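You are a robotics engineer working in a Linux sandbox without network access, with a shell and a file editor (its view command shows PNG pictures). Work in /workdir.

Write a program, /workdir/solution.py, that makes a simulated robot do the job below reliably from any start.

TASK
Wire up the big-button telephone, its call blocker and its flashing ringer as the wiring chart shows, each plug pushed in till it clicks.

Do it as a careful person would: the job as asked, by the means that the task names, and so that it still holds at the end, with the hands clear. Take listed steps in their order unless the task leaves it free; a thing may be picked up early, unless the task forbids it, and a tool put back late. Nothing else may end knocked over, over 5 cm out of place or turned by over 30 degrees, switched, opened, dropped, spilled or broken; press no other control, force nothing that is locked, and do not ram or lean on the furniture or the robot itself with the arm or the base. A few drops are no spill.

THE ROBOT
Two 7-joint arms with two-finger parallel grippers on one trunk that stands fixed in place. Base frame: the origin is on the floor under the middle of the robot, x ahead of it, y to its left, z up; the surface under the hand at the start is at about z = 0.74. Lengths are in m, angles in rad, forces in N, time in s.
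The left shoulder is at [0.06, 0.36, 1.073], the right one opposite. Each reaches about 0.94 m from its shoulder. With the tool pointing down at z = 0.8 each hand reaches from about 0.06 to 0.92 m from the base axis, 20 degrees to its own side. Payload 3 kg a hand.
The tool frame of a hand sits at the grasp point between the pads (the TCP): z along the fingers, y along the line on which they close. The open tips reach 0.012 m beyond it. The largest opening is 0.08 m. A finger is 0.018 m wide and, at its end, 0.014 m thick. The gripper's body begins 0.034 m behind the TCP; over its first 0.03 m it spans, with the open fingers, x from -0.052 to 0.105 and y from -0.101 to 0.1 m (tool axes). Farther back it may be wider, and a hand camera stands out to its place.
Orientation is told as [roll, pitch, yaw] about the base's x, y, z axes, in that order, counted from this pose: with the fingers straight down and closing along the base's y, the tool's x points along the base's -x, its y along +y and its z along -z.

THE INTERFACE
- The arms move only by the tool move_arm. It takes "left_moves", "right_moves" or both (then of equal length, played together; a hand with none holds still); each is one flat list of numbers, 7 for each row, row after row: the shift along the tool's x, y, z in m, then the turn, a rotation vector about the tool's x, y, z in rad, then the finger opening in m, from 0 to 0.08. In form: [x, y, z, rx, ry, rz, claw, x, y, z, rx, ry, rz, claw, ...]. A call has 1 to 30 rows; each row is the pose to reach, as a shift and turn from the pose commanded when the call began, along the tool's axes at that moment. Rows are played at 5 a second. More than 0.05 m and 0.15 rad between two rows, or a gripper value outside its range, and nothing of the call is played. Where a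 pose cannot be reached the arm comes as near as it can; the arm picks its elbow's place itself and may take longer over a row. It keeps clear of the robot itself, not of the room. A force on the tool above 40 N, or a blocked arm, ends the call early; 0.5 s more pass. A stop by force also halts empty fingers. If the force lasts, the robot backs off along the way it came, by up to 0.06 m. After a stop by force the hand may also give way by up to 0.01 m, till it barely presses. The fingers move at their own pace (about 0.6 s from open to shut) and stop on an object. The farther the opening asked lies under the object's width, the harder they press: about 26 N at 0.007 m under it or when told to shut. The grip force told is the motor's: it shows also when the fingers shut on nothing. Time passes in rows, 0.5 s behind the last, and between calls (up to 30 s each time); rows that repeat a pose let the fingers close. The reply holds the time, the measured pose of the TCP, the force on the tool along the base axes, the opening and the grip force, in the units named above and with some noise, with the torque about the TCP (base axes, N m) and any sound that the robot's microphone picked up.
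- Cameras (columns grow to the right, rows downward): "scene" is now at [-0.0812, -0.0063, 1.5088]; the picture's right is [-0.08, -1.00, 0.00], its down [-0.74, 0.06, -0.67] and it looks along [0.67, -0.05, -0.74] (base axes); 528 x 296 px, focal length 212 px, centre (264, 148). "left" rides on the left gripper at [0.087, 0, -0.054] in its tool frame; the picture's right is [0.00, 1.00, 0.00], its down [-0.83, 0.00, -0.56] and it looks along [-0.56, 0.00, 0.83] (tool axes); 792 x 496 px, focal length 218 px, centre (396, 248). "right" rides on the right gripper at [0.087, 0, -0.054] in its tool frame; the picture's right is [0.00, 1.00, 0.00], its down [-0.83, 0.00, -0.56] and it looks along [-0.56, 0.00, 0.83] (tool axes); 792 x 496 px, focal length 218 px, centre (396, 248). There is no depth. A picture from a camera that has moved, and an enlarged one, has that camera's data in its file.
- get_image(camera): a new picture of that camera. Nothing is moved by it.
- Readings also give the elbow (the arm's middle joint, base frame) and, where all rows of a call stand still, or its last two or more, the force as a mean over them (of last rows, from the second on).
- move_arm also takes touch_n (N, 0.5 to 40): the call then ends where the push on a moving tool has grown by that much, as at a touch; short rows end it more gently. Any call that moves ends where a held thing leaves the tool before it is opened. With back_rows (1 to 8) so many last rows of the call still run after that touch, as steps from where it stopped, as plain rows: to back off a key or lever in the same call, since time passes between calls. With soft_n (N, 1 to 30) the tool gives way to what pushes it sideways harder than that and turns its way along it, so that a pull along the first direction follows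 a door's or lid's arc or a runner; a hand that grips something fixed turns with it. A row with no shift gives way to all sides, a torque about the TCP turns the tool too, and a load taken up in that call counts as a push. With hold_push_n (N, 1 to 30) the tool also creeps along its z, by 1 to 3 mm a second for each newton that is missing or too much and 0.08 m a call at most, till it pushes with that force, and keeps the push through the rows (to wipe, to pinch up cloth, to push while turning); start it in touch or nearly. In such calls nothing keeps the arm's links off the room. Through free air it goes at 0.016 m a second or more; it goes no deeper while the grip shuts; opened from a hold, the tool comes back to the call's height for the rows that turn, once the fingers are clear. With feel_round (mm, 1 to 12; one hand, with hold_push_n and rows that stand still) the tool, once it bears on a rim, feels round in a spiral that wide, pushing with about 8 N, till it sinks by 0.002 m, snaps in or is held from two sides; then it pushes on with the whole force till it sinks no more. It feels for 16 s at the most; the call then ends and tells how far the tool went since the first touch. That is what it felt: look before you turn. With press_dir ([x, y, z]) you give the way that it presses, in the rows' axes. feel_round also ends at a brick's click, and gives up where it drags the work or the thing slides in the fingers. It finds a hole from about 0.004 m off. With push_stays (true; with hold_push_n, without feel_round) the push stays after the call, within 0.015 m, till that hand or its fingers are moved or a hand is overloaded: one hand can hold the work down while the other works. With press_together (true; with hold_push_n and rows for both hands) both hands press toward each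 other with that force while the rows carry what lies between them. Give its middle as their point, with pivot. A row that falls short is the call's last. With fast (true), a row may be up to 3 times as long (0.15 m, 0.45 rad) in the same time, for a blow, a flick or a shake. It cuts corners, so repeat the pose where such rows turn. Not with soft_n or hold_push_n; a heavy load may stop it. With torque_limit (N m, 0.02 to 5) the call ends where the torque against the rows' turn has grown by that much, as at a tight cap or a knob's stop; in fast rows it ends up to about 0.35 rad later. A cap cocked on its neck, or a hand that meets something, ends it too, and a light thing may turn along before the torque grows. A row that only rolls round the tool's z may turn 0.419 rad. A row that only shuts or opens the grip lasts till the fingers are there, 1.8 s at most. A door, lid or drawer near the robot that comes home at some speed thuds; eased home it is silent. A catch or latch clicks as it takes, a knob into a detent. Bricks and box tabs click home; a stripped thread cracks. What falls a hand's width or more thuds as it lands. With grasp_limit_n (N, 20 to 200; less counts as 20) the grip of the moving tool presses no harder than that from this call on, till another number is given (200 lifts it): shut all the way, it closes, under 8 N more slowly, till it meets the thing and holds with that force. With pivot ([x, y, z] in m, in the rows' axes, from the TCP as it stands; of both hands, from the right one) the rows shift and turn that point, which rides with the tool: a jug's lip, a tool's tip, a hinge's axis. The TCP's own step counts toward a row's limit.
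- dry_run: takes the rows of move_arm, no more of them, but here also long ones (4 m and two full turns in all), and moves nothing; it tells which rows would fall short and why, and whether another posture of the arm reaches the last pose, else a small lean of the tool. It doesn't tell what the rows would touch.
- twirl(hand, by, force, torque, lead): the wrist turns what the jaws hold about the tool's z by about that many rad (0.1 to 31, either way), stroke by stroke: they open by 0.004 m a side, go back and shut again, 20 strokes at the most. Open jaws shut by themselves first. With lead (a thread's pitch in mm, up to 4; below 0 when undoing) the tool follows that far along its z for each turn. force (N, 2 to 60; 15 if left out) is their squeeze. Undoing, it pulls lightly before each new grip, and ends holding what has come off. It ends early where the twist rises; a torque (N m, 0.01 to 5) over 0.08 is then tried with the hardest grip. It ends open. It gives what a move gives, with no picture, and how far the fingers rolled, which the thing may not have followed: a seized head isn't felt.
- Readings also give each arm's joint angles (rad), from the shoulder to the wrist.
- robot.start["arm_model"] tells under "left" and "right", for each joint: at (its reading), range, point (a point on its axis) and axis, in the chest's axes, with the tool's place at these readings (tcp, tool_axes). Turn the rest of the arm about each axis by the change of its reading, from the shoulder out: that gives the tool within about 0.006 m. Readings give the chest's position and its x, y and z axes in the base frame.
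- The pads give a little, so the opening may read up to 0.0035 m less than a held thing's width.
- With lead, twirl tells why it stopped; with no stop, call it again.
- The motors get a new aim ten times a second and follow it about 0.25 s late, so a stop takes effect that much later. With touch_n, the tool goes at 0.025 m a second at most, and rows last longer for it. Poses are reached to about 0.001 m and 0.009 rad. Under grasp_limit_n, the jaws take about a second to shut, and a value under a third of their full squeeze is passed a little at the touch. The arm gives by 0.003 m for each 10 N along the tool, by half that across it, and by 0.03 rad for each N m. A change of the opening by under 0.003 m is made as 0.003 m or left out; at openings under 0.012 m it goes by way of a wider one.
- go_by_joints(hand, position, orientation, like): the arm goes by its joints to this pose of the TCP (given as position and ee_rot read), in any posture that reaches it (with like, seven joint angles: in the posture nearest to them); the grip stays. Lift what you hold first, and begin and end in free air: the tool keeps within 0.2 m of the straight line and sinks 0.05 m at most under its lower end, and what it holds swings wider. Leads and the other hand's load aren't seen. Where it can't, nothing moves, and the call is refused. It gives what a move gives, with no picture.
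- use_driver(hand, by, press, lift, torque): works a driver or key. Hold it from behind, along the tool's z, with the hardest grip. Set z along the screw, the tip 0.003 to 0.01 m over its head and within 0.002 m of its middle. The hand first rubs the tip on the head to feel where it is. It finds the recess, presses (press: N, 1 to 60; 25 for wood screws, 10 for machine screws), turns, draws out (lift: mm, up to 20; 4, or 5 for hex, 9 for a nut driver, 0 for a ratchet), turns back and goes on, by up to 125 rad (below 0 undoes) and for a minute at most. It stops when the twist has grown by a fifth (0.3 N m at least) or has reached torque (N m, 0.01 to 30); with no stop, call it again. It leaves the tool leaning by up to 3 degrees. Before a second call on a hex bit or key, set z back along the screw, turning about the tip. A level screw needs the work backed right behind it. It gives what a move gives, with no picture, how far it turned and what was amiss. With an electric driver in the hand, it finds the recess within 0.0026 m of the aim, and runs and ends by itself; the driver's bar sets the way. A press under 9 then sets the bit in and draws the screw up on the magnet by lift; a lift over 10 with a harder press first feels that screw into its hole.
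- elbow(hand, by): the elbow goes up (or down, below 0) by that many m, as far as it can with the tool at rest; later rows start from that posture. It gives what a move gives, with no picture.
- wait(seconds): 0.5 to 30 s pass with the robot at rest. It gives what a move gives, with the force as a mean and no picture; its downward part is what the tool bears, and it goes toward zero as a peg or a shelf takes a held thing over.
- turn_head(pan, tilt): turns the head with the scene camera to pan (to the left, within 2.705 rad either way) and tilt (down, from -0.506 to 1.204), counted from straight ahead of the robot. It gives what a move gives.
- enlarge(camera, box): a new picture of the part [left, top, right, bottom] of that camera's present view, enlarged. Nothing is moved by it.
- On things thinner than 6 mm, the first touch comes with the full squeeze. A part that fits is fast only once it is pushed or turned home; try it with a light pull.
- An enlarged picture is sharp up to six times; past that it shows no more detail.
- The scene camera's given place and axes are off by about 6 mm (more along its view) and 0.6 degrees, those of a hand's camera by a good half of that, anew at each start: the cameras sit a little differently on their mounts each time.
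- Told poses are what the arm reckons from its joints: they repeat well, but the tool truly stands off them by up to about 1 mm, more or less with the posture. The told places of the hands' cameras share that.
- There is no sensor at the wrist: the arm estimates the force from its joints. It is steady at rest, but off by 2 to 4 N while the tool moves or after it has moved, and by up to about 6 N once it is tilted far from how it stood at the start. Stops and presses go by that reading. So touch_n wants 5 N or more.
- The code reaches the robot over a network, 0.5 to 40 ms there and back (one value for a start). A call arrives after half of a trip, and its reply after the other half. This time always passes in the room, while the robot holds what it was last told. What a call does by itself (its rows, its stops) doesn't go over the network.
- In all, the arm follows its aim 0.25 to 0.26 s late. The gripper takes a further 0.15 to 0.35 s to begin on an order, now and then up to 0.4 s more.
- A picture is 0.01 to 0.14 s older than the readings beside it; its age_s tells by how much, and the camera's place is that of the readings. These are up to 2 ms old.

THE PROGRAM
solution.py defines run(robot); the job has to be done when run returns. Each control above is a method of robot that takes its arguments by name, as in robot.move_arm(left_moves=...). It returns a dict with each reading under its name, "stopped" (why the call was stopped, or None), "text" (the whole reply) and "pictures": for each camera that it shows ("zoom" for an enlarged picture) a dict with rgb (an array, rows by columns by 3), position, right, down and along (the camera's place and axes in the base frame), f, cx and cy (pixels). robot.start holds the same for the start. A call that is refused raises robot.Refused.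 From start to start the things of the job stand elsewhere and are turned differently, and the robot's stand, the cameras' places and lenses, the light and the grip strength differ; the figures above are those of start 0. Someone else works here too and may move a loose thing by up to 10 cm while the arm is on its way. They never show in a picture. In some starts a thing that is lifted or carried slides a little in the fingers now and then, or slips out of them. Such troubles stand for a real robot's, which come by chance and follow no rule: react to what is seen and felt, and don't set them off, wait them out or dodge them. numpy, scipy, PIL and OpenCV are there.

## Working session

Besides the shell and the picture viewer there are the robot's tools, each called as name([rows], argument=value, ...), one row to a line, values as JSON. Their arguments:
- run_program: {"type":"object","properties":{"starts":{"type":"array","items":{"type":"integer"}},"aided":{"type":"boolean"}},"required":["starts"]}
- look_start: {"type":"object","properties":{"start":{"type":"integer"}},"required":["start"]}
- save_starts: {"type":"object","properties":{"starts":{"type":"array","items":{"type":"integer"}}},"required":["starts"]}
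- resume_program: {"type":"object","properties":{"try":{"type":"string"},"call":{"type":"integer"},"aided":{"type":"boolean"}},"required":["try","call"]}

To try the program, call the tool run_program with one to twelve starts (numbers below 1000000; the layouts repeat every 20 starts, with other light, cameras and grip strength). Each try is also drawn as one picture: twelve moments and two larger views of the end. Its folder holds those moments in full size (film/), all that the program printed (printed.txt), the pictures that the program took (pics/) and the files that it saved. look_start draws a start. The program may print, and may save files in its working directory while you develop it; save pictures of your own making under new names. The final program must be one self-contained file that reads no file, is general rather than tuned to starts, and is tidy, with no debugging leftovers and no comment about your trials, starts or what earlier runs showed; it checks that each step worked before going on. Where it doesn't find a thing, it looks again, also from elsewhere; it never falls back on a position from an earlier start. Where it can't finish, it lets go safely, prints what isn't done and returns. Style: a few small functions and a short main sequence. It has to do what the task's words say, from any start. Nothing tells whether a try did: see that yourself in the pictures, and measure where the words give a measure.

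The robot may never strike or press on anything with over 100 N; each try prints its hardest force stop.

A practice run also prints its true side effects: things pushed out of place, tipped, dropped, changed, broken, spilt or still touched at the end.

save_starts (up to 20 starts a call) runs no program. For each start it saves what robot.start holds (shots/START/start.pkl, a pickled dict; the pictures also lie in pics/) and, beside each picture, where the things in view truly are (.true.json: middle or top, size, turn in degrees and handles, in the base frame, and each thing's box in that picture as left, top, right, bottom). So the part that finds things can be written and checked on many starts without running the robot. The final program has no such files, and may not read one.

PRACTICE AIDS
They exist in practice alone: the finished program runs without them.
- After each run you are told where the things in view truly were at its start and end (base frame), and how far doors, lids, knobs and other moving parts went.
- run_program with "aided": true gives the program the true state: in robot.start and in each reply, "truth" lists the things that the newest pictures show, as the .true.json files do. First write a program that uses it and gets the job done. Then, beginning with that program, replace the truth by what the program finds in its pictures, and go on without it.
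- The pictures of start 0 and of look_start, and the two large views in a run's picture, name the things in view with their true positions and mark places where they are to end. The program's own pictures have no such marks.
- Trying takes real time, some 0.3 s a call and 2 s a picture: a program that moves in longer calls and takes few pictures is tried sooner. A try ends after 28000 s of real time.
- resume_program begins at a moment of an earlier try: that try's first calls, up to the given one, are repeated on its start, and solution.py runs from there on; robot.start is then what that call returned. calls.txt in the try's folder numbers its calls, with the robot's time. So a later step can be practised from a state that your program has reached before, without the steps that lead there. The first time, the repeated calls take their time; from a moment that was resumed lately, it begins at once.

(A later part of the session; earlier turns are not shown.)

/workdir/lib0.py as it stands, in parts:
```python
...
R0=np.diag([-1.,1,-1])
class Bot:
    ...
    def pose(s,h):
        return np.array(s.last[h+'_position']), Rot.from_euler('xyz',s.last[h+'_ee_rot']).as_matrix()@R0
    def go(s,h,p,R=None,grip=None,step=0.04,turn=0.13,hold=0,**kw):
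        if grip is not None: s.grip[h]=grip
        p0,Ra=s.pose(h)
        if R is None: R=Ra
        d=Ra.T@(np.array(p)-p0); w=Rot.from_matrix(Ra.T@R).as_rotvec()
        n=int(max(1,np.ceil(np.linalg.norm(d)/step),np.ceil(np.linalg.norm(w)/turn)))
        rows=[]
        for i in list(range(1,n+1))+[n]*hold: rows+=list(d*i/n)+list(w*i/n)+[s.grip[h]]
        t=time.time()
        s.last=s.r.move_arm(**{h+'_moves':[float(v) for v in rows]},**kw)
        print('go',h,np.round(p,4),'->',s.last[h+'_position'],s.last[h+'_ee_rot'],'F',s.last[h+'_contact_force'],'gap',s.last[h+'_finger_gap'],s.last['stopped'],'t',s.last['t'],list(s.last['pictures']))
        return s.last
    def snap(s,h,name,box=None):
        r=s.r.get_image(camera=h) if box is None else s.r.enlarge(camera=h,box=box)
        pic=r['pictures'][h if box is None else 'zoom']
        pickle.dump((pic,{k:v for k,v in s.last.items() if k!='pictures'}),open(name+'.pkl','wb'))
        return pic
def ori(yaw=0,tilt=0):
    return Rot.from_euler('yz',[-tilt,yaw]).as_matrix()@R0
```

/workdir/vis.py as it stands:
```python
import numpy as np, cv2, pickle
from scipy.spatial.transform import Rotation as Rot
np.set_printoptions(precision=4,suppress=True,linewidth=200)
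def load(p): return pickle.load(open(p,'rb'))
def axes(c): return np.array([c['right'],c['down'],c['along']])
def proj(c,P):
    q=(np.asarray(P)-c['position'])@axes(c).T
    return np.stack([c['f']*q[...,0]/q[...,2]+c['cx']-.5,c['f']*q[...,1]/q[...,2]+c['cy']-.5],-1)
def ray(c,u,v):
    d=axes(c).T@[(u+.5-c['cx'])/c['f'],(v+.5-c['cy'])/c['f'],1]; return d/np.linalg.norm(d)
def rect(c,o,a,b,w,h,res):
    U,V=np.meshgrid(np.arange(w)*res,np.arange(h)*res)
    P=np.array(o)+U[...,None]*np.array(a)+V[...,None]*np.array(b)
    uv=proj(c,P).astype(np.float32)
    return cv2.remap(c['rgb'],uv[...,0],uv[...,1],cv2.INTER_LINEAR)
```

View /workdir/tmp/v.png

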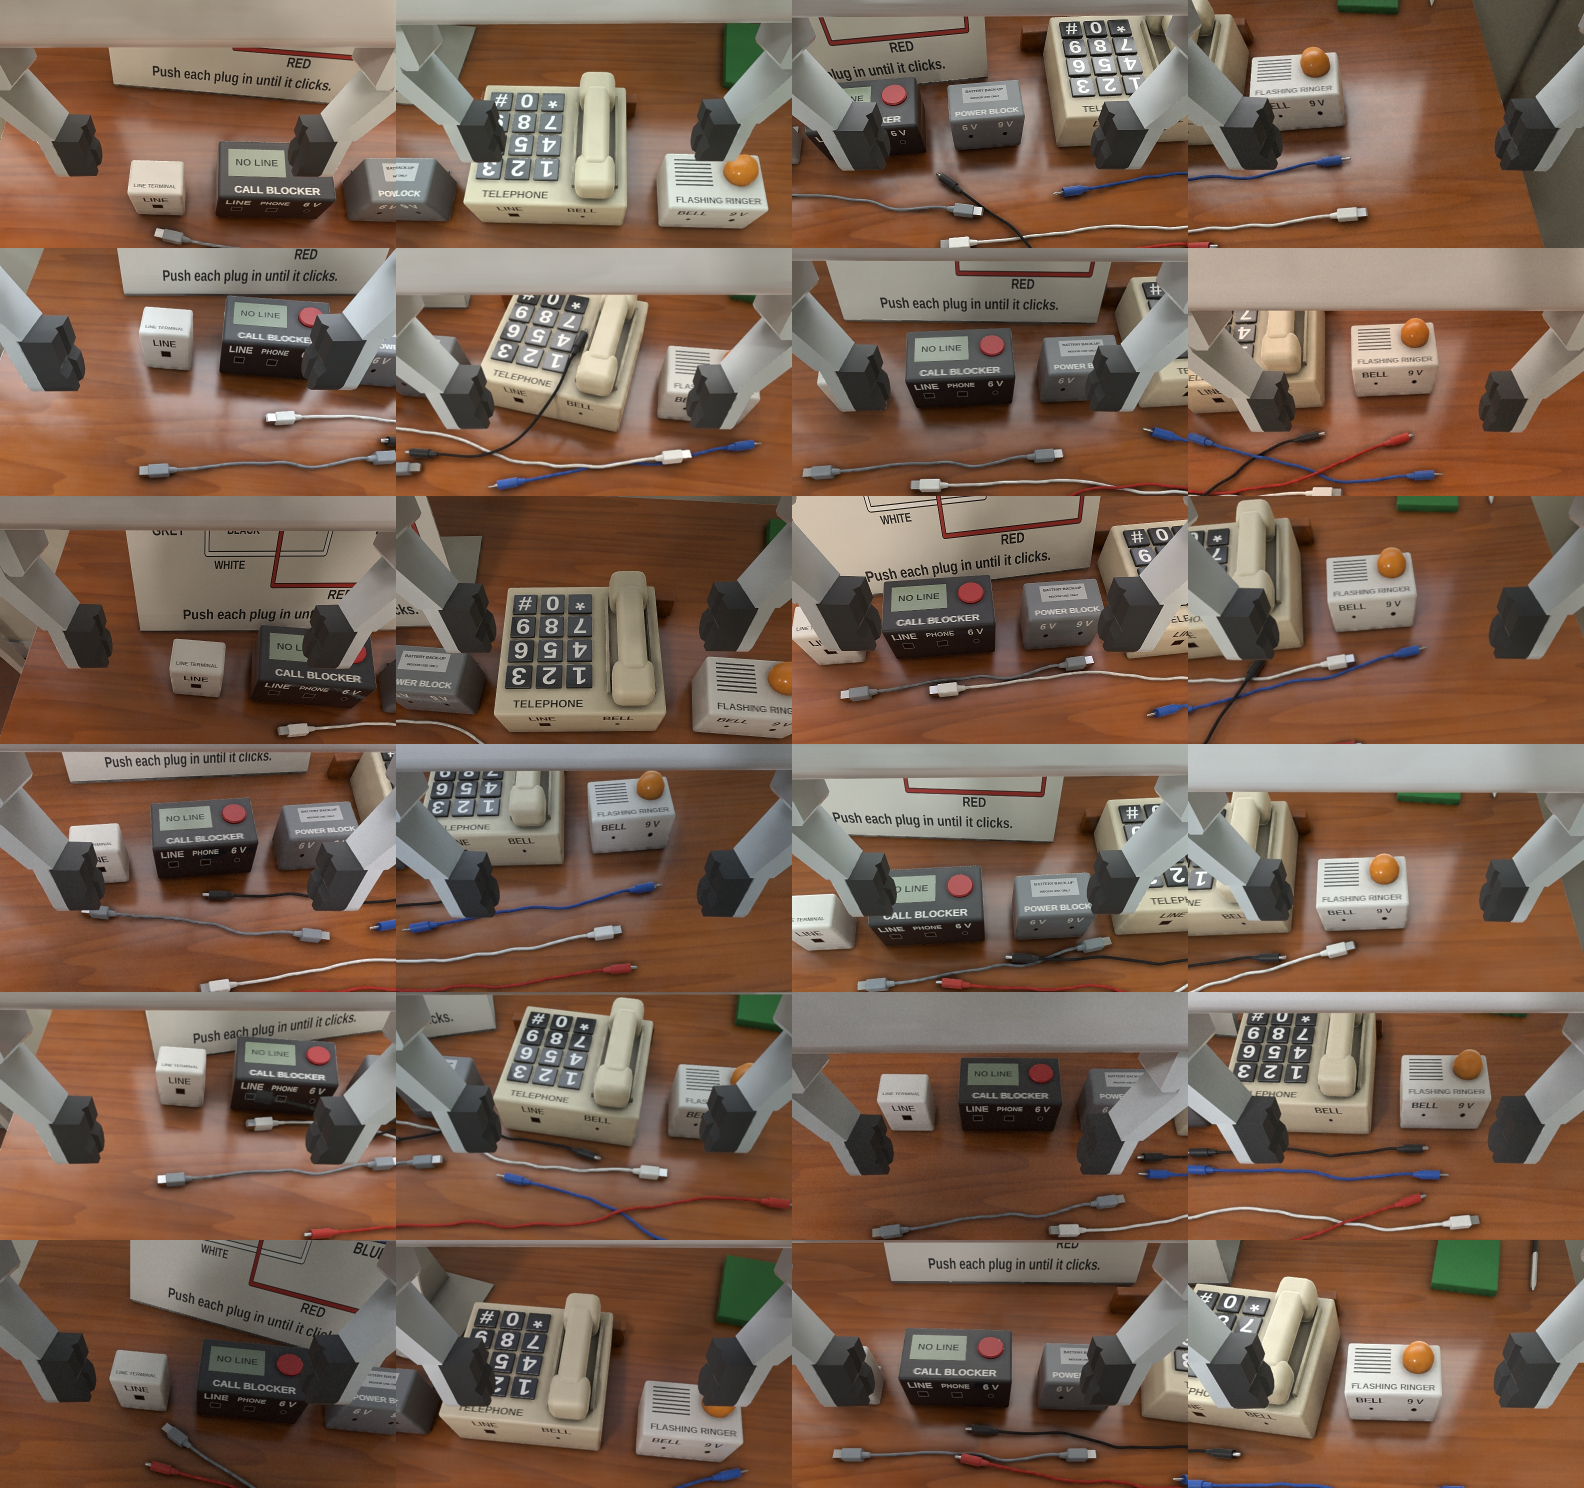

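```bash
cd /workdir; python3 -c "
from vis import *
from lib0 import R0
for s in [0,2,3]:
  for n in ['lpad0','lo','lpad1','lo2','lo3','rpad0','ro','rpad1','ro2','ro3']:
    c,d=load(f'runs/006_start{s}/{n}.pkl'); h='left' if n[0]=='l' else 'right'
    R=Rot.from_euler('xyz',d[h+'_ee_rot']).as_matrix()@R0; p=np.array(d[h+'_position'])
    print(s,n,R.T@(c['position']-p),R.T@c['along'],R.T@c['right'],c['age_s'])
ims=[]
for s in [0,13]:
    c,_=load(f'runs/006_start{s}/rpad1.pkl'); im=c['rgb']; print(c['f'],c['cx'],c['cy'])
    ims.append(np.hstack([cv2.resize(im[130:330,50:250],None,fx=4,fy=4,interpolation=cv2.INTER_CUBIC),cv2.resize(im[130:330,560:760],None,fx=4,fy=4,interpolation=cv2.INTER_CUBIC)]))
cv2.imwrite('tmp/v.png',np.vstack(ims[:1])[...,::-1])
"
```

```text
0 lpad0 [ 0.0863 -0.0001 -0.054 ] [-0.5633  0.0003  0.8262] [-0.0001  1.     -0.0003] 0.035
0 lo [ 0.0862  0.0001 -0.0536] [-0.5624  0.0005  0.8269] [ 0.0002  1.     -0.0006] 0.024
0 lpad1 [ 0.0858  0.0004 -0.053 ] [-0.5615  0.0018  0.8274] [ 0.0011  1.     -0.0015] 0.037
0 lo2 [ 0.0857 -0.0001 -0.0536] [-0.5624  0.0004  0.8269] [0.0008 1.     0.0002] 0.037
0 lo3 [ 0.0864 -0.0002 -0.0537] [-0.5628 -0.0002  0.8266] [0.0001 1.     0.0003] 0.022
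0 rpad0 [ 0.0872 -0.0005 -0.0544] [-0.563  -0.0001  0.8265] [0.0003 1.     0.0003] 0.021
0 ro [ 0.0875  0.0001 -0.0544] [-0.5621  0.0006  0.827 ] [ 0.      1.     -0.0007] 0.02
0 rpad1 [ 0.0873  0.0004 -0.0545] [-0.5619  0.0007  0.8272] [ 0.0003  1.     -0.0005] 0.043
0 ro2 [ 0.087  -0.0006 -0.0544] [-0.5625  0.0008  0.8268] [ 0.0004  1.     -0.0008] 0.023
0 ro3 [ 0.0878 -0.0003 -0.0545] [-0.5635  0.0011  0.8262] [ 0.0008  1.     -0.0008] 0.018
2 lpad0 [ 0.0866 -0.0002 -0.054 ] [-0.563  -0.0005  0.8265] [-0.0003  1.      0.0004] 0.104
2 lo [ 0.0864  0.0002 -0.0537] [-0.5624  0.0005  0.8269] [-0.0012  1.     -0.0013] 0.114
2 lpad1 [ 0.0865  0.0002 -0.0538] [-0.5624  0.0005  0.8269] [-0.0012  1.     -0.0013] 0.12
2 lo2 [ 0.0862 -0.0001 -0.0541] [-0.5617  0.0005  0.8274] [ 0.0001  1.     -0.0006] 0.122
2 lo3 [ 0.0862  0.0001 -0.054 ] [-0.5618 -0.0004  0.8272] [-0.0013  1.     -0.0004] 0.105
2 rpad0 [ 0.0874  0.     -0.0545] [-0.5615  0.0006  0.8275] [-0.0006  1.     -0.001 ] 0.111
2 ro [ 0.0873 -0.0005 -0.0543] [-0.5616  0.0009  0.8275] [-0.0012  1.     -0.0019] 0.12
2 rpad1 [ 0.0874 -0.0005 -0.0544] [-0.5616  0.0009  0.8274] [-0.0012  1.     -0.0019] 0.117
2 ro2 [ 0.0874 -0.0004 -0.0541] [-0.5625  0.001   0.8268] [-0.0004  1.     -0.0015] 0.128
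2 ro3 [ 0.0874 -0.0005 -0.0546] [-0.5616  0.0002  0.8274] [-0.0006  1.     -0.0007] 0.102
3 lpad0 [ 0.0864  0.0001 -0.0539] [-0.5612 -0.0015  0.8276] [-0.0006  1.      0.0014] 0.034
3 lo [ 0.0859  0.0002 -0.0541] [-0.5609 -0.0013  0.8279] [0.0002 1.     0.0017] 0.028
3 lpad1 [ 0.0851  0.0011 -0.0541] [-0.5585 -0.0012  0.8295] [0.0011 1.     0.0022] 0.032
3 lo2 [ 0.0863 -0.0001 -0.0538] [-0.5622 -0.0027  0.827 ] [-0.0003  1.      0.003 ] 0.03
3 lo3 [ 0.0862  0.0002 -0.0536] [-0.5604 -0.0016  0.8283] [0.0004 1.     0.0024] 0.023
3 rpad0 [ 0.0875 -0.0001 -0.0543] [-0.5606 -0.0016  0.8281] [-0.0006  1.      0.0016] 0.038
3 ro [ 0.0872 -0.0003 -0.0542] [-0.5613 -0.0023  0.8277] [0.0004 1.     0.0031] 0.043
3 rpad1 [ 0.0871 -0.0001 -0.0541] [-0.5612 -0.0024  0.8277] [0.0006 1.     0.0032] 0.046
3 ro2 [ 0.0871 -0.0007 -0.0541] [-0.5603 -0.0016  0.8283] [-0.001   1.      0.0013] 0.034
3 ro3 [ 0.0877 -0.0002 -0.0545] [-0.5609 -0.0015  0.8278] [0.0013 1.     0.0027] 0.037
522.7 396.0 -4.8
522.7 396.0 -4.8
```

View /workdir/tmp/v.png

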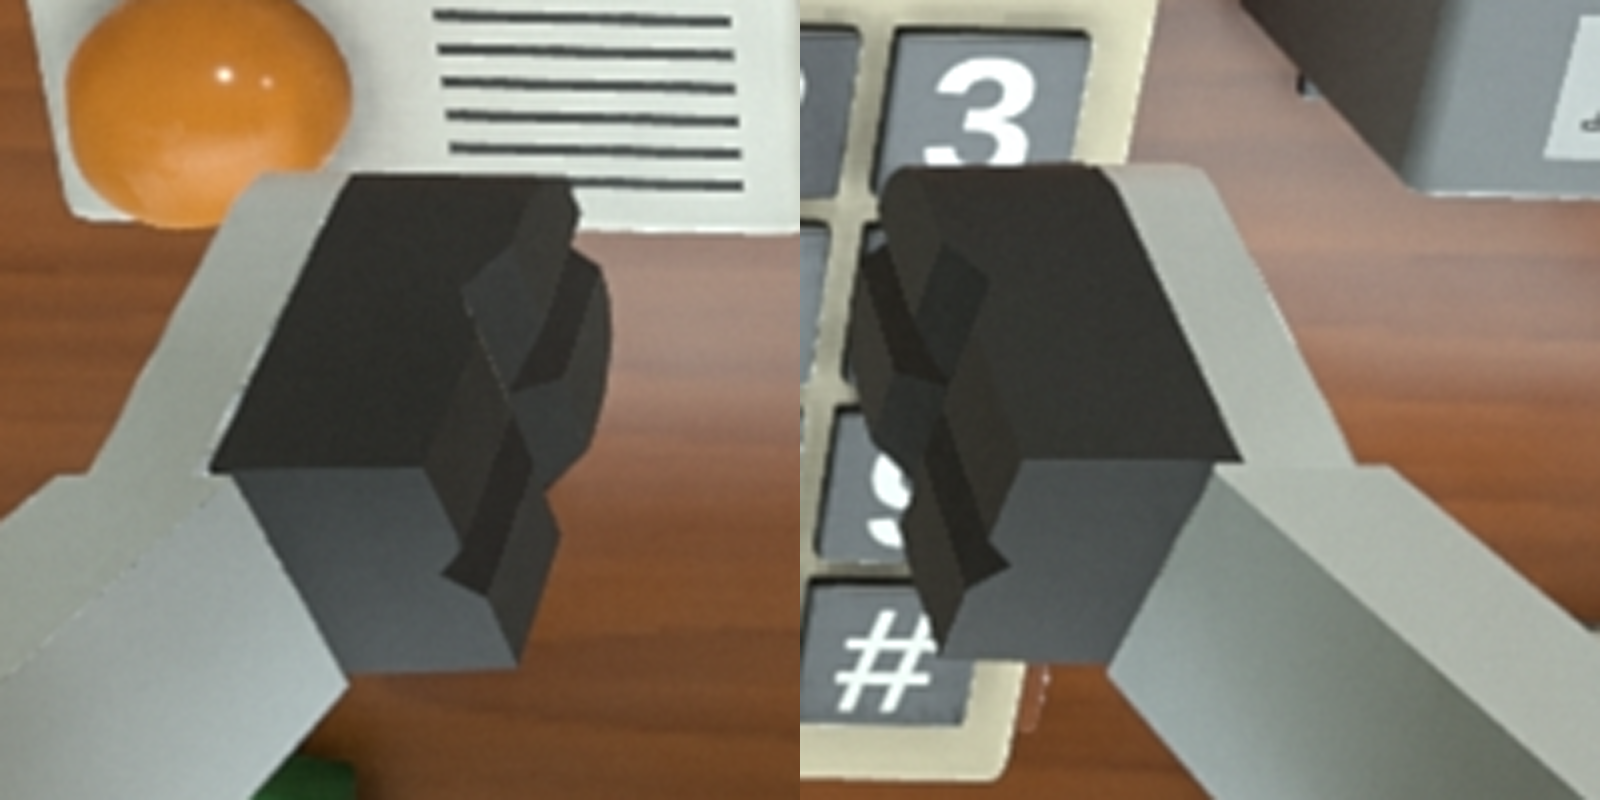

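```bash
cd /workdir; cat > cal.py <<'EOF'
from vis import *
from lib0 import R0
from scipy.optimize import least_squares, minimize
from scipy.ndimage import map_coordinates, gaussian_filter
def moved(c,x):
    A=axes(c); B=Rot.from_rotvec(x[3:6]).as_matrix()@A
    return dict(c,position=c['position']+x[:3]@A,right=B[0],down=B[1],along=B[2])
def padpts(g,m,off):
    xA,yA,yB,zB=m; t=np.linspace(0,1,14); P=[]
    for s in (1,-1):
        P+=[np.c_[xA+0*t,s*(g/2+yA+off)+0*t,-0.004+0.012*t],np.c_[-0.007+0.013*t,s*(g/2+yB+off)+0*t,zB+0*t]]
    return np.vstack(P)
def fit(c,R,p,g,m,x0=None,rot=(0,0)):
    im=gaussian_filter(np.log(c['rgb'].mean(2)+10.),0.7)
    W=lambda off:padpts(g,m,off)@R.T+p
    def full(x): return np.r_[x[:3],rot,x[3]]
    def samp(cc,P,im=im):
        uv=proj(cc,P); return map_coordinates(im,[uv[...,1],uv[...,0]],order=1,mode='nearest')
    if x0 is None:
        G=np.stack(np.meshgrid(np.arange(-8,8.1,1),np.arange(-8,8.1,1),np.arange(-16,16.1,1)),-1).reshape(-1,3)*1e-3
        sh=(G@axes(c))[:,None]
        sc=np.clip(samp(c,W(0.001)-sh)-samp(c,W(-0.001)-sh),-1,0.6).reshape(len(G),4,-1).mean(2)
        x0=np.r_[G[np.argmax(sc.mean(1)+sc.min(1))],0]
    lin=gaussian_filter(c['rgb'].mean(2),0.7)
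    for it in range(3):
        cc=moved(c,full(x0)); offs=np.linspace(-0.0012,0.0012,49)
        prof=np.array([samp(cc,W(o),lin) for o in offs]); gr=np.clip(np.gradient(prof,axis=0),0,None)**3
        e=(gr*offs[:,None]).sum(0)/(gr.sum(0)+1e-9)
        uv=np.array([proj(cc,W(o)[i]) for i,o in enumerate(e)])
        def res(x,m=m):
            q=proj(moved(c,full(x)),padpts(g,m,0)@R.T+p).reshape(4,-1,2); d=q[:,-1]-q[:,0]; d/=np.linalg.norm(d,axis=1)[:,None]
            r=uv.reshape(4,-1,2)-q; return (r[...,0]*d[:,None,1]-r[...,1]*d[:,None,0]).ravel()
        o=least_squares(res,x0,loss='soft_l1',f_scale=0.3,x_scale=[1e-3]*3+[1e-2]); x0=o.x
    return x0,uv,o.fun
def ba(cs):
    sift=cv2.SIFT_create(4000,contrastThreshold=0.015); F=[]
    for c in cs:
        g=cv2.cvtColor(c['rgb'],cv2.COLOR_RGB2GRAY)
        # rectify on the table
        X,Y=np.meshgrid(np.arange(0.4,1.0,0.001),np.arange(-0.3,0.3,0.001)+c['position'][1]); P=np.stack([X,Y,0*X+0.76],-1)
        uv=proj(c,P).astype(np.float32); r=cv2.remap(g,uv[...,0],uv[...,1],cv2.INTER_CUBIC)
        k,d=sift.detectAndCompute(r,None); q=np.array([a.pt for a in k])
        Pq=np.c_[0.4+q[:,0]*.001,-0.3+c['position'][1]+q[:,1]*.001,0*q[:,0]+0.76]; F.append((proj(c,Pq),d,Pq))
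    M=[]
    for i in range(len(cs)):
        for j in range(i):
            for a,b in cv2.BFMatcher().knnMatch(F[i][1],F[j][1],k=2):
                if a.distance<0.75*b.distance and np.linalg.norm(F[i][2][a.queryIdx]-F[j][2][a.trainIdx])<0.05: M.append((i,j,*F[i][0][a.queryIdx],*F[j][0][a.trainIdx]))
    return np.array(M)
def epi(cs,M,x):
    cc=[moved(c,x) for c in cs]; A=np.array([axes(c) for c in cc]); P=np.array([c['position'] for c in cc]); K=np.array([[c['f'],c['cx'],c['cy']] for c in cc])
    i,j=M[:,0].astype(int),M[:,1].astype(int)
    def rr(i,uv): 
        d=np.einsum('nk,nkj->nj',np.c_[(uv+.5-K[i,1:])/K[i,:1],np.ones(len(i))],A[i]); return d/np.linalg.norm(d,axis=1)[:,None]
    a,b=rr(i,M[:,2:4]),rr(j,M[:,4:6]); n=np.cross(a,b); t=P[i]-P[j]
    return (n*t).sum(1)/np.sqrt((np.cross(t,a)**2).sum(1)+(np.cross(t,b)**2).sum(1))*218
if __name__=='__main__':
    m=(0.0088,0.0093,0.0085,-0.006); out=[]
    for s in [0,2,3,4,8,9,10,11,12,13,17,19]:
        st=load(f'shots/{s}/start.pkl')
        for h in ['left','right']:
            c,d=load(f'runs/006_start{s}/{h[0]}pad0.pkl'); R=Rot.from_euler('xyz',d[h+'_ee_rot']).as_matrix()@R0; p=np.array(d[h+'_position'])
            x,uv,r=fit(c,R,p,0.08,m)
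            c1,d1=load(f'runs/006_start{s}/{h[0]}pad1.pkl'); c1=dict(c1,**{k:c[k] for k in ('position','right','down','along')})
            x1,_,r1=fit(c1,R,p,0.08,m)
            cs=[load(f'runs/006_start{s}/{h[0]}{n}.pkl')[0] for n in ['o','o2','o3','pad0','pad1']]+[st['pictures'][h]]
            M=ba(cs)
            o=least_squares(lambda y:np.r_[epi(cs,M,y),(y[0]-x[0])*3000,y[3:]*30],np.r_[x[:3],0,0,x[3]],loss='cauchy',f_scale=0.3,x_scale=[1e-3]*3+[1e-2]*3)
            x2,_,_=fit(c,R,p,0.08,m,x,o.x[3:5])
            print(s,h[0],x*1000,'%.2f'%r.std(),np.round((x1-x)*1000,2),'BA',len(M),(abs(o.fun)<.5).sum(),np.round(o.x*1000,1),'diff',np.round((o.x[:3]-x2[:3])*1000,2))
            out.append(np.r_[o.x[:3]-x2[:3],x,o.x[3:]])
    print(np.median(out,0)*1000,np.std(out,0)*1000)
EOF
python3 cal.py
```

```text
0 l [-1.2875 -0.2788 -6.9298  3.5129] 0.16 [ 0.04  0.    0.03 -0.98] BA 976 800 [-1.3 -2.1 -7.3 -2.9  0.3  2.5] diff [-0.04 -2.14 -0.22]
0 r [ 2.5379 -5.8215 -6.6038 -6.3036] 0.23 [-0.   -0.01 -0.01 -0.11] BA 819 663 [ 2.5 -6.6 -6.   6.8 -1.4 -1. ] diff [ 0.21 -0.11  0.26]
2 l [ 0.5771 -0.164   1.665  -2.811 ] 0.26 [ 0.02  0.01  0.04 -0.7 ] BA 860 665 [ 0.6 -2.9 -0.2  4.  -2.  -6.2] diff [ 0.27 -2.37 -2.05]
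2 r [0.7357 2.222  8.1992 5.5228] 0.16 [-0.03  0.04  0.03  1.03] BA 269 203 [ 0.7  2.2  9.   3.8  6.6 -1. ] diff [-0.88  0.25  0.65]
3 l [-1.3606 -7.0207  9.2546 -5.062 ] 0.23 [-0.   -0.01  0.01 -0.12] BA 783 633 [-1.4 -7.7  9.5 -0.8  5.4 -9.2] diff [-0.77 -0.77  0.31]
3 r [-1.2854  3.4943 -2.4995 -2.8547] 0.19 [-0.    0.02  0.02  0.44] BA 559 401 [-1.3  0.9 -1.6  7.5  0.4  2.8] diff [-0.06 -1.87  0.65]
4 l [-1.1829 -3.5458 -1.6348  3.4989] 0.30 [ 0.01 -0.02  0.01 -0.04] BA 1134 957 [-1.2 -6.5 -2.7  0.1  0.6  4.9] diff [-0.09 -2.9  -1.02]
4 r [ 0.8     3.1929 -8.2502 -1.1399] 0.25 [ 0.02  0.02  0.01 -0.04] BA 469 318 [ 0.8  2.4 -7.  -3.3 -5.1  2.8] diff [ 0.7  -1.12  1.34]
8 l [ 4.2069 -1.3036 -4.2979  3.985 ] 0.18 [ 0.01 -0.01  0.01 -0.1 ] BA 444 349 [ 4.2  0.4 -4.3 -2.   4.5  0. ] diff [-0.63  1.47  0.05]
8 r [ 1.9401 -4.2831  3.5518 -6.4924] 0.21 [-0.    0.    0.    0.06] BA 1607 1350 [ 1.9 -3.6  5.  -4.9 -2.7 -5.8] diff [0.37 0.22 1.64]
9 l [ 0.216  -2.9525  9.287   3.2469] 0.20 [-0.01 -0.03 -0.01  0.51] BA 1385 1138 [ 0.2 -1.4 11.3 -8.4 -0.5  3.9] diff [0.07 0.8  2.35]
9 r [-0.685  -0.6797  6.8081 -4.482 ] 0.22 [ 0.01  0.01  0.   -0.11] BA 529 377 [-0.7 -6.   7.9  2.4 -2.9 -1.3] diff [ 0.39 -5.12  0.96]
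10 l [ 3.2803 -1.067   2.1888  1.3489] 0.14 [-0.01  0.    0.01  0.18] BA 572 419 [ 3.3 -2.8  2.3 -0.  -4.5  2.1] diff [ 0.62 -1.73  0.12]/workdir/cal.py:56: RuntimeWarning: invalid value encountered in divide
  return (n*t).sum(1)/np.sqrt((np.cross(t,a)**2).sum(1)+(np.cross(t,b)**2).sum(1))*218
Traceback (most recent call last):
  File "/workdir/cal.py", line 68, in <module>
    o=least_squares(lambda y:np.r_[epi(cs,M,y),(y[0]-x[0])*3000,y[3:]*30],np.r_[x[:3],0,0,x[3]],loss='cauchy',f_scale=0.3,x_scale=[1e-3]*3+[1e-2]*3)
ValueError: Residuals are not finite in the initial point.
```

```bash
cd /workdir; sed -i "s/        print('go'/        log('go'/" lib0.py; cat >> lib0.py <<'EOF'
def log(*a):
    print(*a,file=open('log.txt','a'))
def zoombox(c,P,zoom):
    q=np.array([c['right'],c['down'],c['along']])@(np.array(P)-c['position'])
    u,v=c['f']*q[:2]/q[2]+[c['cx'],c['cy']]; w,h=396/zoom,248/zoom
    u=np.clip(u,w,792-w); v=np.clip(v,h,496-h)
    return [int(u-w),int(v-h),int(u+w),int(v+h)]
EOF
cat lib0.py > solution.py; cat >> solution.py <<'EOF'
def run(robot):
    b=Bot(robot)
    for h in ['left','right']:
        for g in [0.08,0.05,0.02]:
            b.go(h,b.pose(h)[0],grip=g,hold=6)
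            b.snap(h,f'{h[0]}g{int(g*100)}',[231,250,561,457])
    for h,S,home in [('left',[0.642,0.272,0.768],[0.5,0.3,0.95]),('right',[0.630,-0.195,0.768],[0.5,-0.3,0.95])]:
        S=np.array(S)
        for i,(dx,dy,dz,yaw,tilt,roll) in enumerate([(-.06,0,.07,0,.3,0),(-.06,0,.05,0,0,0),(-.06,0,.05,0,.45,0),(-.08,-.04,.07,.6,.2,0),(-.08,.04,.07,-.6,.2,0),(-.09,0,.07,0,.2,.35),(-.09,0,.07,0,.2,-.35),(-.07,0,.06,0,-.4,0),(-.12,.05,.06,0,.3,0),(-.12,-.05,.06,0,.3,0),(-.09,0,.07,0,.7,0)]):
            b.go(h,S+[dx,dy,dz],ori(yaw,tilt)@Rot.from_euler('x',roll).as_matrix(),grip=0.08,hold=3)
            c=b.snap(h,f'{h[0]}f{i}')
            b.snap(h,f'{h[0]}s{i}',zoombox(c,S,5))
        b.go(h,home,ori(0,0))
    r=robot.get_image(camera='left'); print(list(r))
EOF
```

```text
(no output)
```

run_program(starts=[0,20])

```text
start 0: the program ran to its end; ended at 70 s after 81 calls; force stops 0; side effects: none; picture: runs/007_start0/film.png
truly, at the start (base frame, m): grey telephone lead middle [0.569, 0.105, 0.743]; grey lead plug middle [0.603, 0.254, 0.746], turned -13.0 degrees; grey lead plug middle [0.533, -0.043, 0.746], turned 167.0 degrees; white telephone lead middle [0.474, -0.033, 0.743]; white lead plug middle [0.468, 0.223, 0.746], turned -6.0 degrees; white lead plug middle [0.467, -0.289, 0.746], turned 180.0 degrees; blue telephone lead middle [0.486, -0.252, 0.743]; blue lead plug middle [0.493, -0.083, 0.746], turned -2.0 degrees; blue lead plug middle [0.48, -0.42, 0.746], turned 178.0 degrees; black telephone lead middle [0.569, -0.119, 0.743]; black lead plug middle [0.576, 0.038, 0.746], turned -3.0 degrees; black lead plug middle [0.562, -0.275, 0.746], turned 177.0 degrees; red telephone lead middle [0.462, 0.01, 0.744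]; red lead plug middle [0.517, 0.309, 0.746], turned -2.0 degrees; red lead plug middle [0.404, -0.29, 0.746], turned 169.0 degrees; big-button telephone handset middle [0.714, -0.301, 0.815], turned -92.0 degrees
truly, at the end (base frame, m): grey telephone lead middle [0.569, 0.105, 0.743]; grey lead plug middle [0.603, 0.254, 0.746], turned -13.0 degrees; grey lead plug middle [0.533, -0.043, 0.746], turned 167.0 degrees; white telephone lead middle [0.474, -0.033, 0.743]; white lead plug middle [0.468, 0.223, 0.746], turned -6.0 degrees; white lead plug middle [0.467, -0.289, 0.746], turned 180.0 degrees; blue telephone lead middle [0.486, -0.252, 0.743]; blue lead plug middle [0.493, -0.083, 0.746], turned -2.0 degrees; blue lead plug middle [0.48, -0.42, 0.746], turned 178.0 degrees; black telephone lead middle [0.569, -0.119, 0.743]; black lead plug middle [0.576, 0.038, 0.746], turned -3.0 degrees; black lead plug middle [0.562, -0.275, 0.746], turned 177.0 degrees; red telephone lead middle [0.462, 0.01, 0.744]; red lead plug middle [0.517, 0.309, 0.746], turned -2.0 degrees; red lead plug middle [0.404, -0.29, 0.746], turned 169.0 degrees; big-button telephone handset middle [0.714, -0.301, 0.815], turned -92.0 degrees
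['stopped', 'text', 'taken', 'pictures']

start 20: the program ran to its end; ended at 71 s after 81 calls; force stops 0; side effects: none; picture: runs/007_start20/film.png
truly, at the start (base frame, m): grey telephone lead middle [0.569, 0.105, 0.743]; grey lead plug middle [0.603, 0.254, 0.746], turned -13.0 degrees; grey lead plug middle [0.533, -0.044, 0.746], turned 167.0 degrees; white telephone lead middle [0.474, -0.033, 0.743]; white lead plug middle [0.468, 0.222, 0.746], turned -6.0 degrees; white lead plug middle [0.467, -0.29, 0.746], turned 180.0 degrees; blue telephone lead middle [0.486, -0.252, 0.743]; blue lead plug middle [0.493, -0.083, 0.746], turned -2.0 degrees; blue lead plug middle [0.48, -0.42, 0.746], turned 178.0 degrees; black telephone lead middle [0.569, -0.119, 0.743]; black lead plug middle [0.576, 0.037, 0.746], turned -3.0 degrees; black lead plug middle [0.562, -0.275, 0.746], turned 177.0 degrees; red telephone lead middle [0.462, 0.009, 0.744]; red lead plug middle [0.517, 0.309, 0.746], turned -2.0 degrees; red lead plug middle [0.404, -0.29, 0.746], turned 169.0 degrees; big-button telephone handset middle [0.714, -0.301, 0.815], turned -92.0 degrees
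truly, at the end (base frame, m): grey telephone lead middle [0.569, 0.105, 0.743]; grey lead plug middle [0.603, 0.254, 0.746], turned -13.0 degrees; grey lead plug middle [0.533, -0.044, 0.746], turned 167.0 degrees; white telephone lead middle [0.474, -0.033, 0.743]; white lead plug middle [0.468, 0.222, 0.746], turned -6.0 degrees; white lead plug middle [0.467, -0.29, 0.746], turned 180.0 degrees; blue telephone lead middle [0.486, -0.252, 0.743]; blue lead plug middle [0.493, -0.083, 0.746], turned -2.0 degrees; blue lead plug middle [0.48, -0.42, 0.746], turned 178.0 degrees; black telephone lead middle [0.569, -0.119, 0.743]; black lead plug middle [0.576, 0.037, 0.746], turned -3.0 degrees; black lead plug middle [0.562, -0.275, 0.746], turned 177.0 degrees; red telephone lead middle [0.462, 0.009, 0.744]; red lead plug middle [0.517, 0.309, 0.746], turned -2.0 degrees; red lead plug middle [0.404, -0.29, 0.746], turned 169.0 degrees; big-button telephone handset middle [0.714, -0.301, 0.815], turned -92.0 degrees
['stopped', 'text', 'taken', 'pictures']
```

```bash
cd /workdir; python3 -c "
from vis import *
ims=[]
for h in 'lr':
    for i in range(8):
        c,_=load(f'runs/007_start0/{h}s{i}.pkl'); ims.append(cv2.resize(c['rgb'][::-1,::-1],(396,248),interpolation=cv2.INTER_AREA))
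cv2.imwrite('tmp/v.png',np.vstack([np.hstack(ims[i:i+4]) for i in range(0,16,4)])[...,::-1])
"
```

```text
(no output)
```

View /workdir/tmp/v.png

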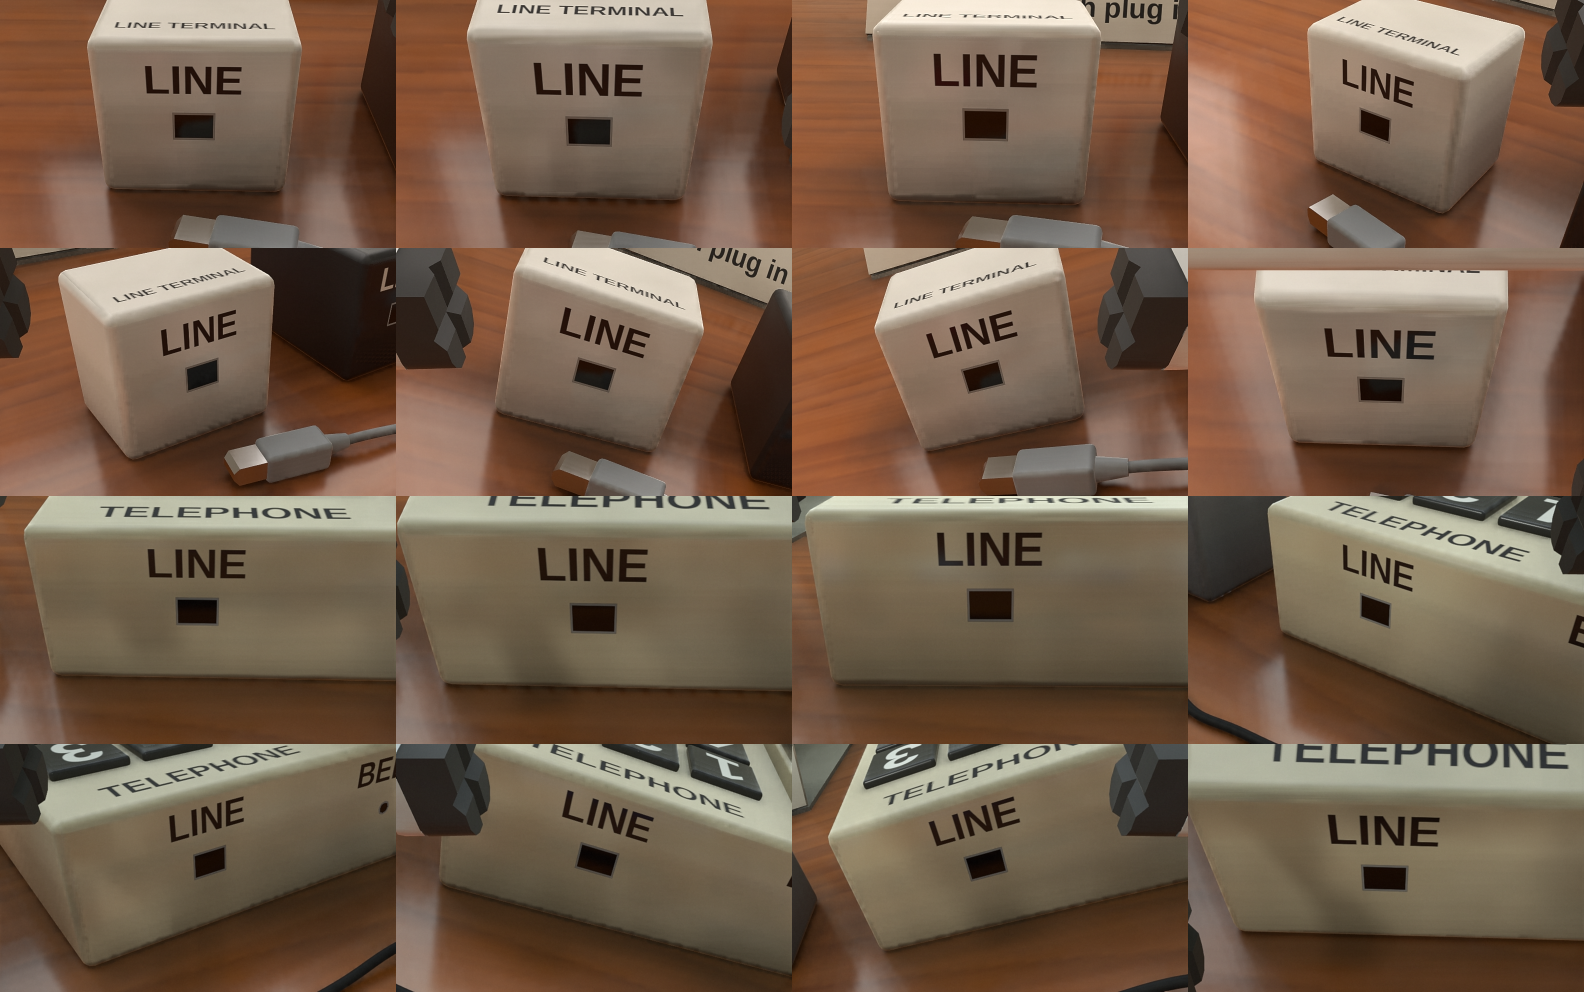

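```bash
cd /workdir; cat > cal2.py <<'EOF'
from cal import *
def centre(c,S,yaw):
    a=np.array([np.sin(yaw),-np.cos(yaw),0]); b=np.array([0,0,-1.]); res=1e-4
    r=rect(c,S-0.02*a-0.02*b,a,b,400,400,res).astype(np.float32).mean(2)
    T=np.zeros((131,171),np.float32)+1; T[22:-22,22:-22]=0.5; T[28:-28,28:-28]=0
    m=cv2.matchTemplate(r,T,cv2.TM_CCOEFF_NORMED); v,u=np.unravel_index(m.argmax(),m.shape)
    f=lambda p:0.5*(p[0]-p[2])/(p[0]-2*p[1]+p[2])
    uu=u+f(m[v,u-1:u+2])+85; vv=v+f(m[v-1:v+2,u])+65
    return proj(c,S+(uu*res-.02)*a+(vv*res-.02)*b),m.max(),r[v+65,u:u+171],r[v:v+131,u+85]
m=(0.0088,0.0093,0.0085,-0.006)
for s in [0,20]:
  for h,S in [('left',[0.642,0.272,0.768]),('right',[0.630,-0.195,0.768])]:
    D=f'runs/007_start{s}/{h[0]}'; S=np.array(S); data=[]
    for g in (8,5,2):
        c,d=load(f'{D}g{g}.pkl'); R=Rot.from_euler('xyz',d[h+'_ee_rot']).as_matrix()@R0; p=np.array(d[h+'_position'])
        if g==8: c8,R8,p8=c,R,p
        c=dict(c,**{k:c8[k] for k in ('position','right','down','along')})
        x,uv,r=fit(c,R8,p8,d[h+'_finger_gap'],m); data.append((c,d[h+'_finger_gap'],uv)); print(g,d[h+'_finger_gap'],x*1000,r.std())
        if g==8: x8=x
    cs=[load(f'{D}s{i}.pkl')[0] for i in range(11)]
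    y=np.r_[x8[:3],0,0,x8[3],S]
    for it in range(2):
        uv=[centre(moved(c,y),y[6:],-0.035) for c in cs]
        o=least_squares(lambda y:np.r_[np.concatenate([proj(moved(c,y),y[6:])-u[0] for c,u in zip(cs,uv)]),y[3:6]*100],y,x_scale=1e-3); y=o.x
    print(s,h,'BA',y*1000,o.fun[:-3].std())
    def res(m):
        out=[]
        for c,g,uv in data:
            q=proj(moved(c,np.r_[y[:3]+m[4:7],y[3:5],m[7]]),padpts(g,m[:4],0)@R8.T+p8).reshape(4,-1,2); d=q[:,-1]-q[:,0]; d/=np.linalg.norm(d,axis=1)[:,None]
            r=uv.reshape(4,-1,2)-q; out.append((r[...,0]*d[:,None,1]-r[...,1]*d[:,None,0]).ravel())
        return np.r_[np.concatenate(out),m[5:7]*1e5]
    o=least_squares(res,np.r_[m,0,0,0,y[5]],x_scale=1e-3); print('   model',o.x*1000,o.fun.std())
    def res2(m2): return res(np.r_[m2[:4],m2[4],0,0,m2[5]])
EOF
python3 cal2.py
```

```text
8 0.0799 [-1.415  -0.1063 -6.8065  3.5306] 0.15852241237759868
5 0.05 [-1.5383  0.0832 -7.0434  6.1634] 0.1984066653680446
2 0.02 [-1.1782  0.5972 -7.4249 -3.9951] 0.3005722816315846
0 left BA [ -1.2799   0.0806  -6.8489  -2.2114  -3.2585   1.3433 637.0412 272.5473 770.3572] 0.32329331495478897
   model [ 8.6466  9.3865  7.9881 -6.5044 -0.5444 -0.      0.      4.4925] 0.23522210494144016
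8 0.0799 [ 2.3909 -5.8082 -6.6404 -5.9205] 0.22922811442173568
5 0.05 [ 2.5125 -5.7046 -6.9022 -9.6452] 0.20177683418078088
2 0.02 [ 1.8869 -5.2396 -7.2708  4.4606] 0.27036586403578405
0 right BA [   2.8431   -6.623    -5.9563    6.3673   -0.4106   -3.3222  622.0828 -192.4834  770.1922] 0.5227160171323699
   model [ 8.6196  9.3333  7.9798 -6.1201 -0.5742  0.      0.     -5.1707] 0.2590587706896978
8 0.08 [-1.5682 -3.5764  0.2745  1.8174] 0.26441968409146194
5 0.05 [-1.617  -3.348   0.1627  2.9992] 0.28241397291240744
2 0.0199 [-1.1908 -2.8142 -0.0086 -6.9975] 0.38825258595509005
20 left BA [ -0.8531  -2.6175   0.4775  -4.2553   2.5424   0.3837 637.404  271.9052 770.81  ] 0.6401685614620745
   model [ 7.8353  9.4715  8.063  -6.3941 -0.3632 -0.      0.     -0.1319] 0.30137902446454856
8 0.08 [ 1.7218  0.7207  0.3269 -3.1113] 0.2202867151244832
5 0.05 [ 1.7446  0.8991  0.1701 -5.9218] 0.3779591013171839
2 0.0199 [1.2964 1.4502 0.0346 4.6354] 0.3653193263364081
20 right BA [   1.1244    2.3161   -0.586    -9.0247   -3.2584    0.9611  621.932  -192.1234  770.2273] 1.8499448877182938
   model [ 8.212   9.47    8.1184 -7.2483  0.0992  0.      0.     -1.1805] 0.3406633845123866
```

```bash
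cd /workdir; cat > lib1.py <<'EOF'
import cv2
from scipy.optimize import least_squares
from scipy.ndimage import map_coordinates, gaussian_filter
np.set_printoptions(precision=4,suppress=True,linewidth=200)
EOF
python3 - <<'EOF'
import re
v=open('/workdir/vis.py').read(); c=open('/workdir/cal.py').read()
v=v[v.index('def axes'):]; c=c[c.index('def moved'):c.index('def ba(')]
open('/workdir/lib1.py','a').write(v+c+'''
PADM=(0.0086,0.0094,0.0080,-0.0063)
def calibrate(b):
    b.cal={}
    for h in ['left','right']:
        c=b.snap(h,h+'cal',[231,250,561,457]); p,R=b.pose(h)
        b.cal[h]=np.insert(fit(c,R,p,0.08,PADM)[0],3,[0,0]); log('cal',b.cal[h])
def plugs(b,r):
    return [(t['name'][:-10],np.array(t['centre']),np.radians(t['yaw']+90),t['tilt']) for t in r['truth'] if 'plug' in t['name']]
def unit(a): return np.array([np.cos(a),np.sin(a),0])
UP=np.array([0,0,1.])
''')
EOF
cat lib0.py lib1.py > solution.py; cat >> solution.py <<'EOF'
def run(robot):
    b=Bot(robot); calibrate(b); h='left'; th=0.3
    n,P,a,_=[p for p in plugs(b,robot.start) if p[0]=='white' and p[1][1]>0][0]
    G=P-0.004*unit(a); R=ori(a,th)
    b.go('right',[0.45,-0.3,0.95])
    b.go(h,G+0.08*UP,R,grip=0.03)
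    b.go(h,G+0.035*UP,R,hold=2); c=b.snap(h,'a'); b.snap(h,'a2',zoombox(moved(c,b.cal[h]),P,4))
    b.go(h,G+0.014*UP,R,grip=0.022,hold=3)
    b.go(h,G+0.000*UP,R,touch_n=6); log(b.last['text'])
    p,_=b.pose(h); log(robot.wait(seconds=0.5)['text'])
    b.go(h,[G[0],G[1],p[2]+0.001],R,hold=2)
    b.snap(h,'b',zoombox(moved(c,b.cal[h]),P+0.025*UP,4))
    b.go(h,b.pose(h)[0],R,grip=0.0,hold=3); log(b.last['text'])
    b.snap(h,'c',[330,270,462,353])
    b.go(h,G+0.06*UP,R,hold=2)
    b.snap(h,'d',[330,270,462,353])
    S=np.array([0.6318,0.1215,0.770]); a=-0.035; R=ori(a,th)
    b.go(h,S-0.06*unit(a)+0.03*UP,R,turn=0.1)
    b.go(h,S-0.04*unit(a)+0.008*UP,R,hold=2)
    b.snap(h,'e',[330,270,462,353]); b.snap(h,'e2')
    b.go('right',[0.50,-0.06,0.83],ori(1.1,0.4))
    c=b.snap('right','f'); b.snap('right','f2',zoombox(moved(c,b.cal['right']),S-0.03*unit(a),6))
EOF
```

```text
(no output)
```

run_program(starts=[0], aided=true)

```text
start 0: the program ran to its end; ended at 22 s after 23 calls; force stops 0; side effects: tl white lead a is still touched; picture: runs/008_start0/film.png
truly, at the start (base frame, m): grey telephone lead middle [0.569, 0.105, 0.743]; grey lead plug middle [0.603, 0.254, 0.746], turned -13.0 degrees; grey lead plug middle [0.533, -0.043, 0.746], turned 167.0 degrees; white telephone lead middle [0.474, -0.033, 0.743]; white lead plug middle [0.468, 0.223, 0.746], turned -6.0 degrees; white lead plug middle [0.467, -0.289, 0.746], turned 180.0 degrees; blue telephone lead middle [0.486, -0.252, 0.743]; blue lead plug middle [0.493, -0.083, 0.746], turned -2.0 degrees; blue lead plug middle [0.48, -0.42, 0.746], turned 178.0 degrees; black telephone lead middle [0.569, -0.119, 0.743]; black lead plug middle [0.576, 0.038, 0.746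], turned -3.0 degrees; black lead plug middle [0.562, -0.275, 0.746], turned 177.0 degrees; red telephone lead middle [0.462, 0.01, 0.744]; red lead plug middle [0.517, 0.309, 0.746], turned -2.0 degrees; red lead plug middle [0.404, -0.29, 0.746], turned 169.0 degrees; big-button telephone handset middle [0.714, -0.301, 0.815], turned -92.0 degrees
truly, at the end (base frame, m): grey telephone lead middle [0.569, 0.105, 0.743]; grey lead plug middle [0.603, 0.254, 0.746], turned -13.0 degrees; grey lead plug middle [0.533, -0.043, 0.746], turned 167.0 degrees; white telephone lead middle [0.484, -0.051, 0.747]; white lead plug middle [0.595, 0.123, 0.769], turned -92.0 degrees; white lead plug middle [0.467, -0.303, 0.746], turned 174.0 degrees; blue telephone lead middle [0.486, -0.252, 0.743]; blue lead plug middle [0.493, -0.083, 0.746], turned -2.0 degrees; black telephone lead middle [0.569, -0.119, 0.743]; black lead plug middle [0.576, 0.038, 0.746], turned -3.0 degrees; red telephone lead middle [0.464, 0.009, 0.744]; big-button telephone middle [0.716, -0.241, 0.773], turned -92.0 degrees; big-button telephone handset middle [0.714, -0.301, 0.815], turned -92.0 degrees; wiring chart middle [0.948, 0.141, 0.873], turned -96.0 degrees
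```

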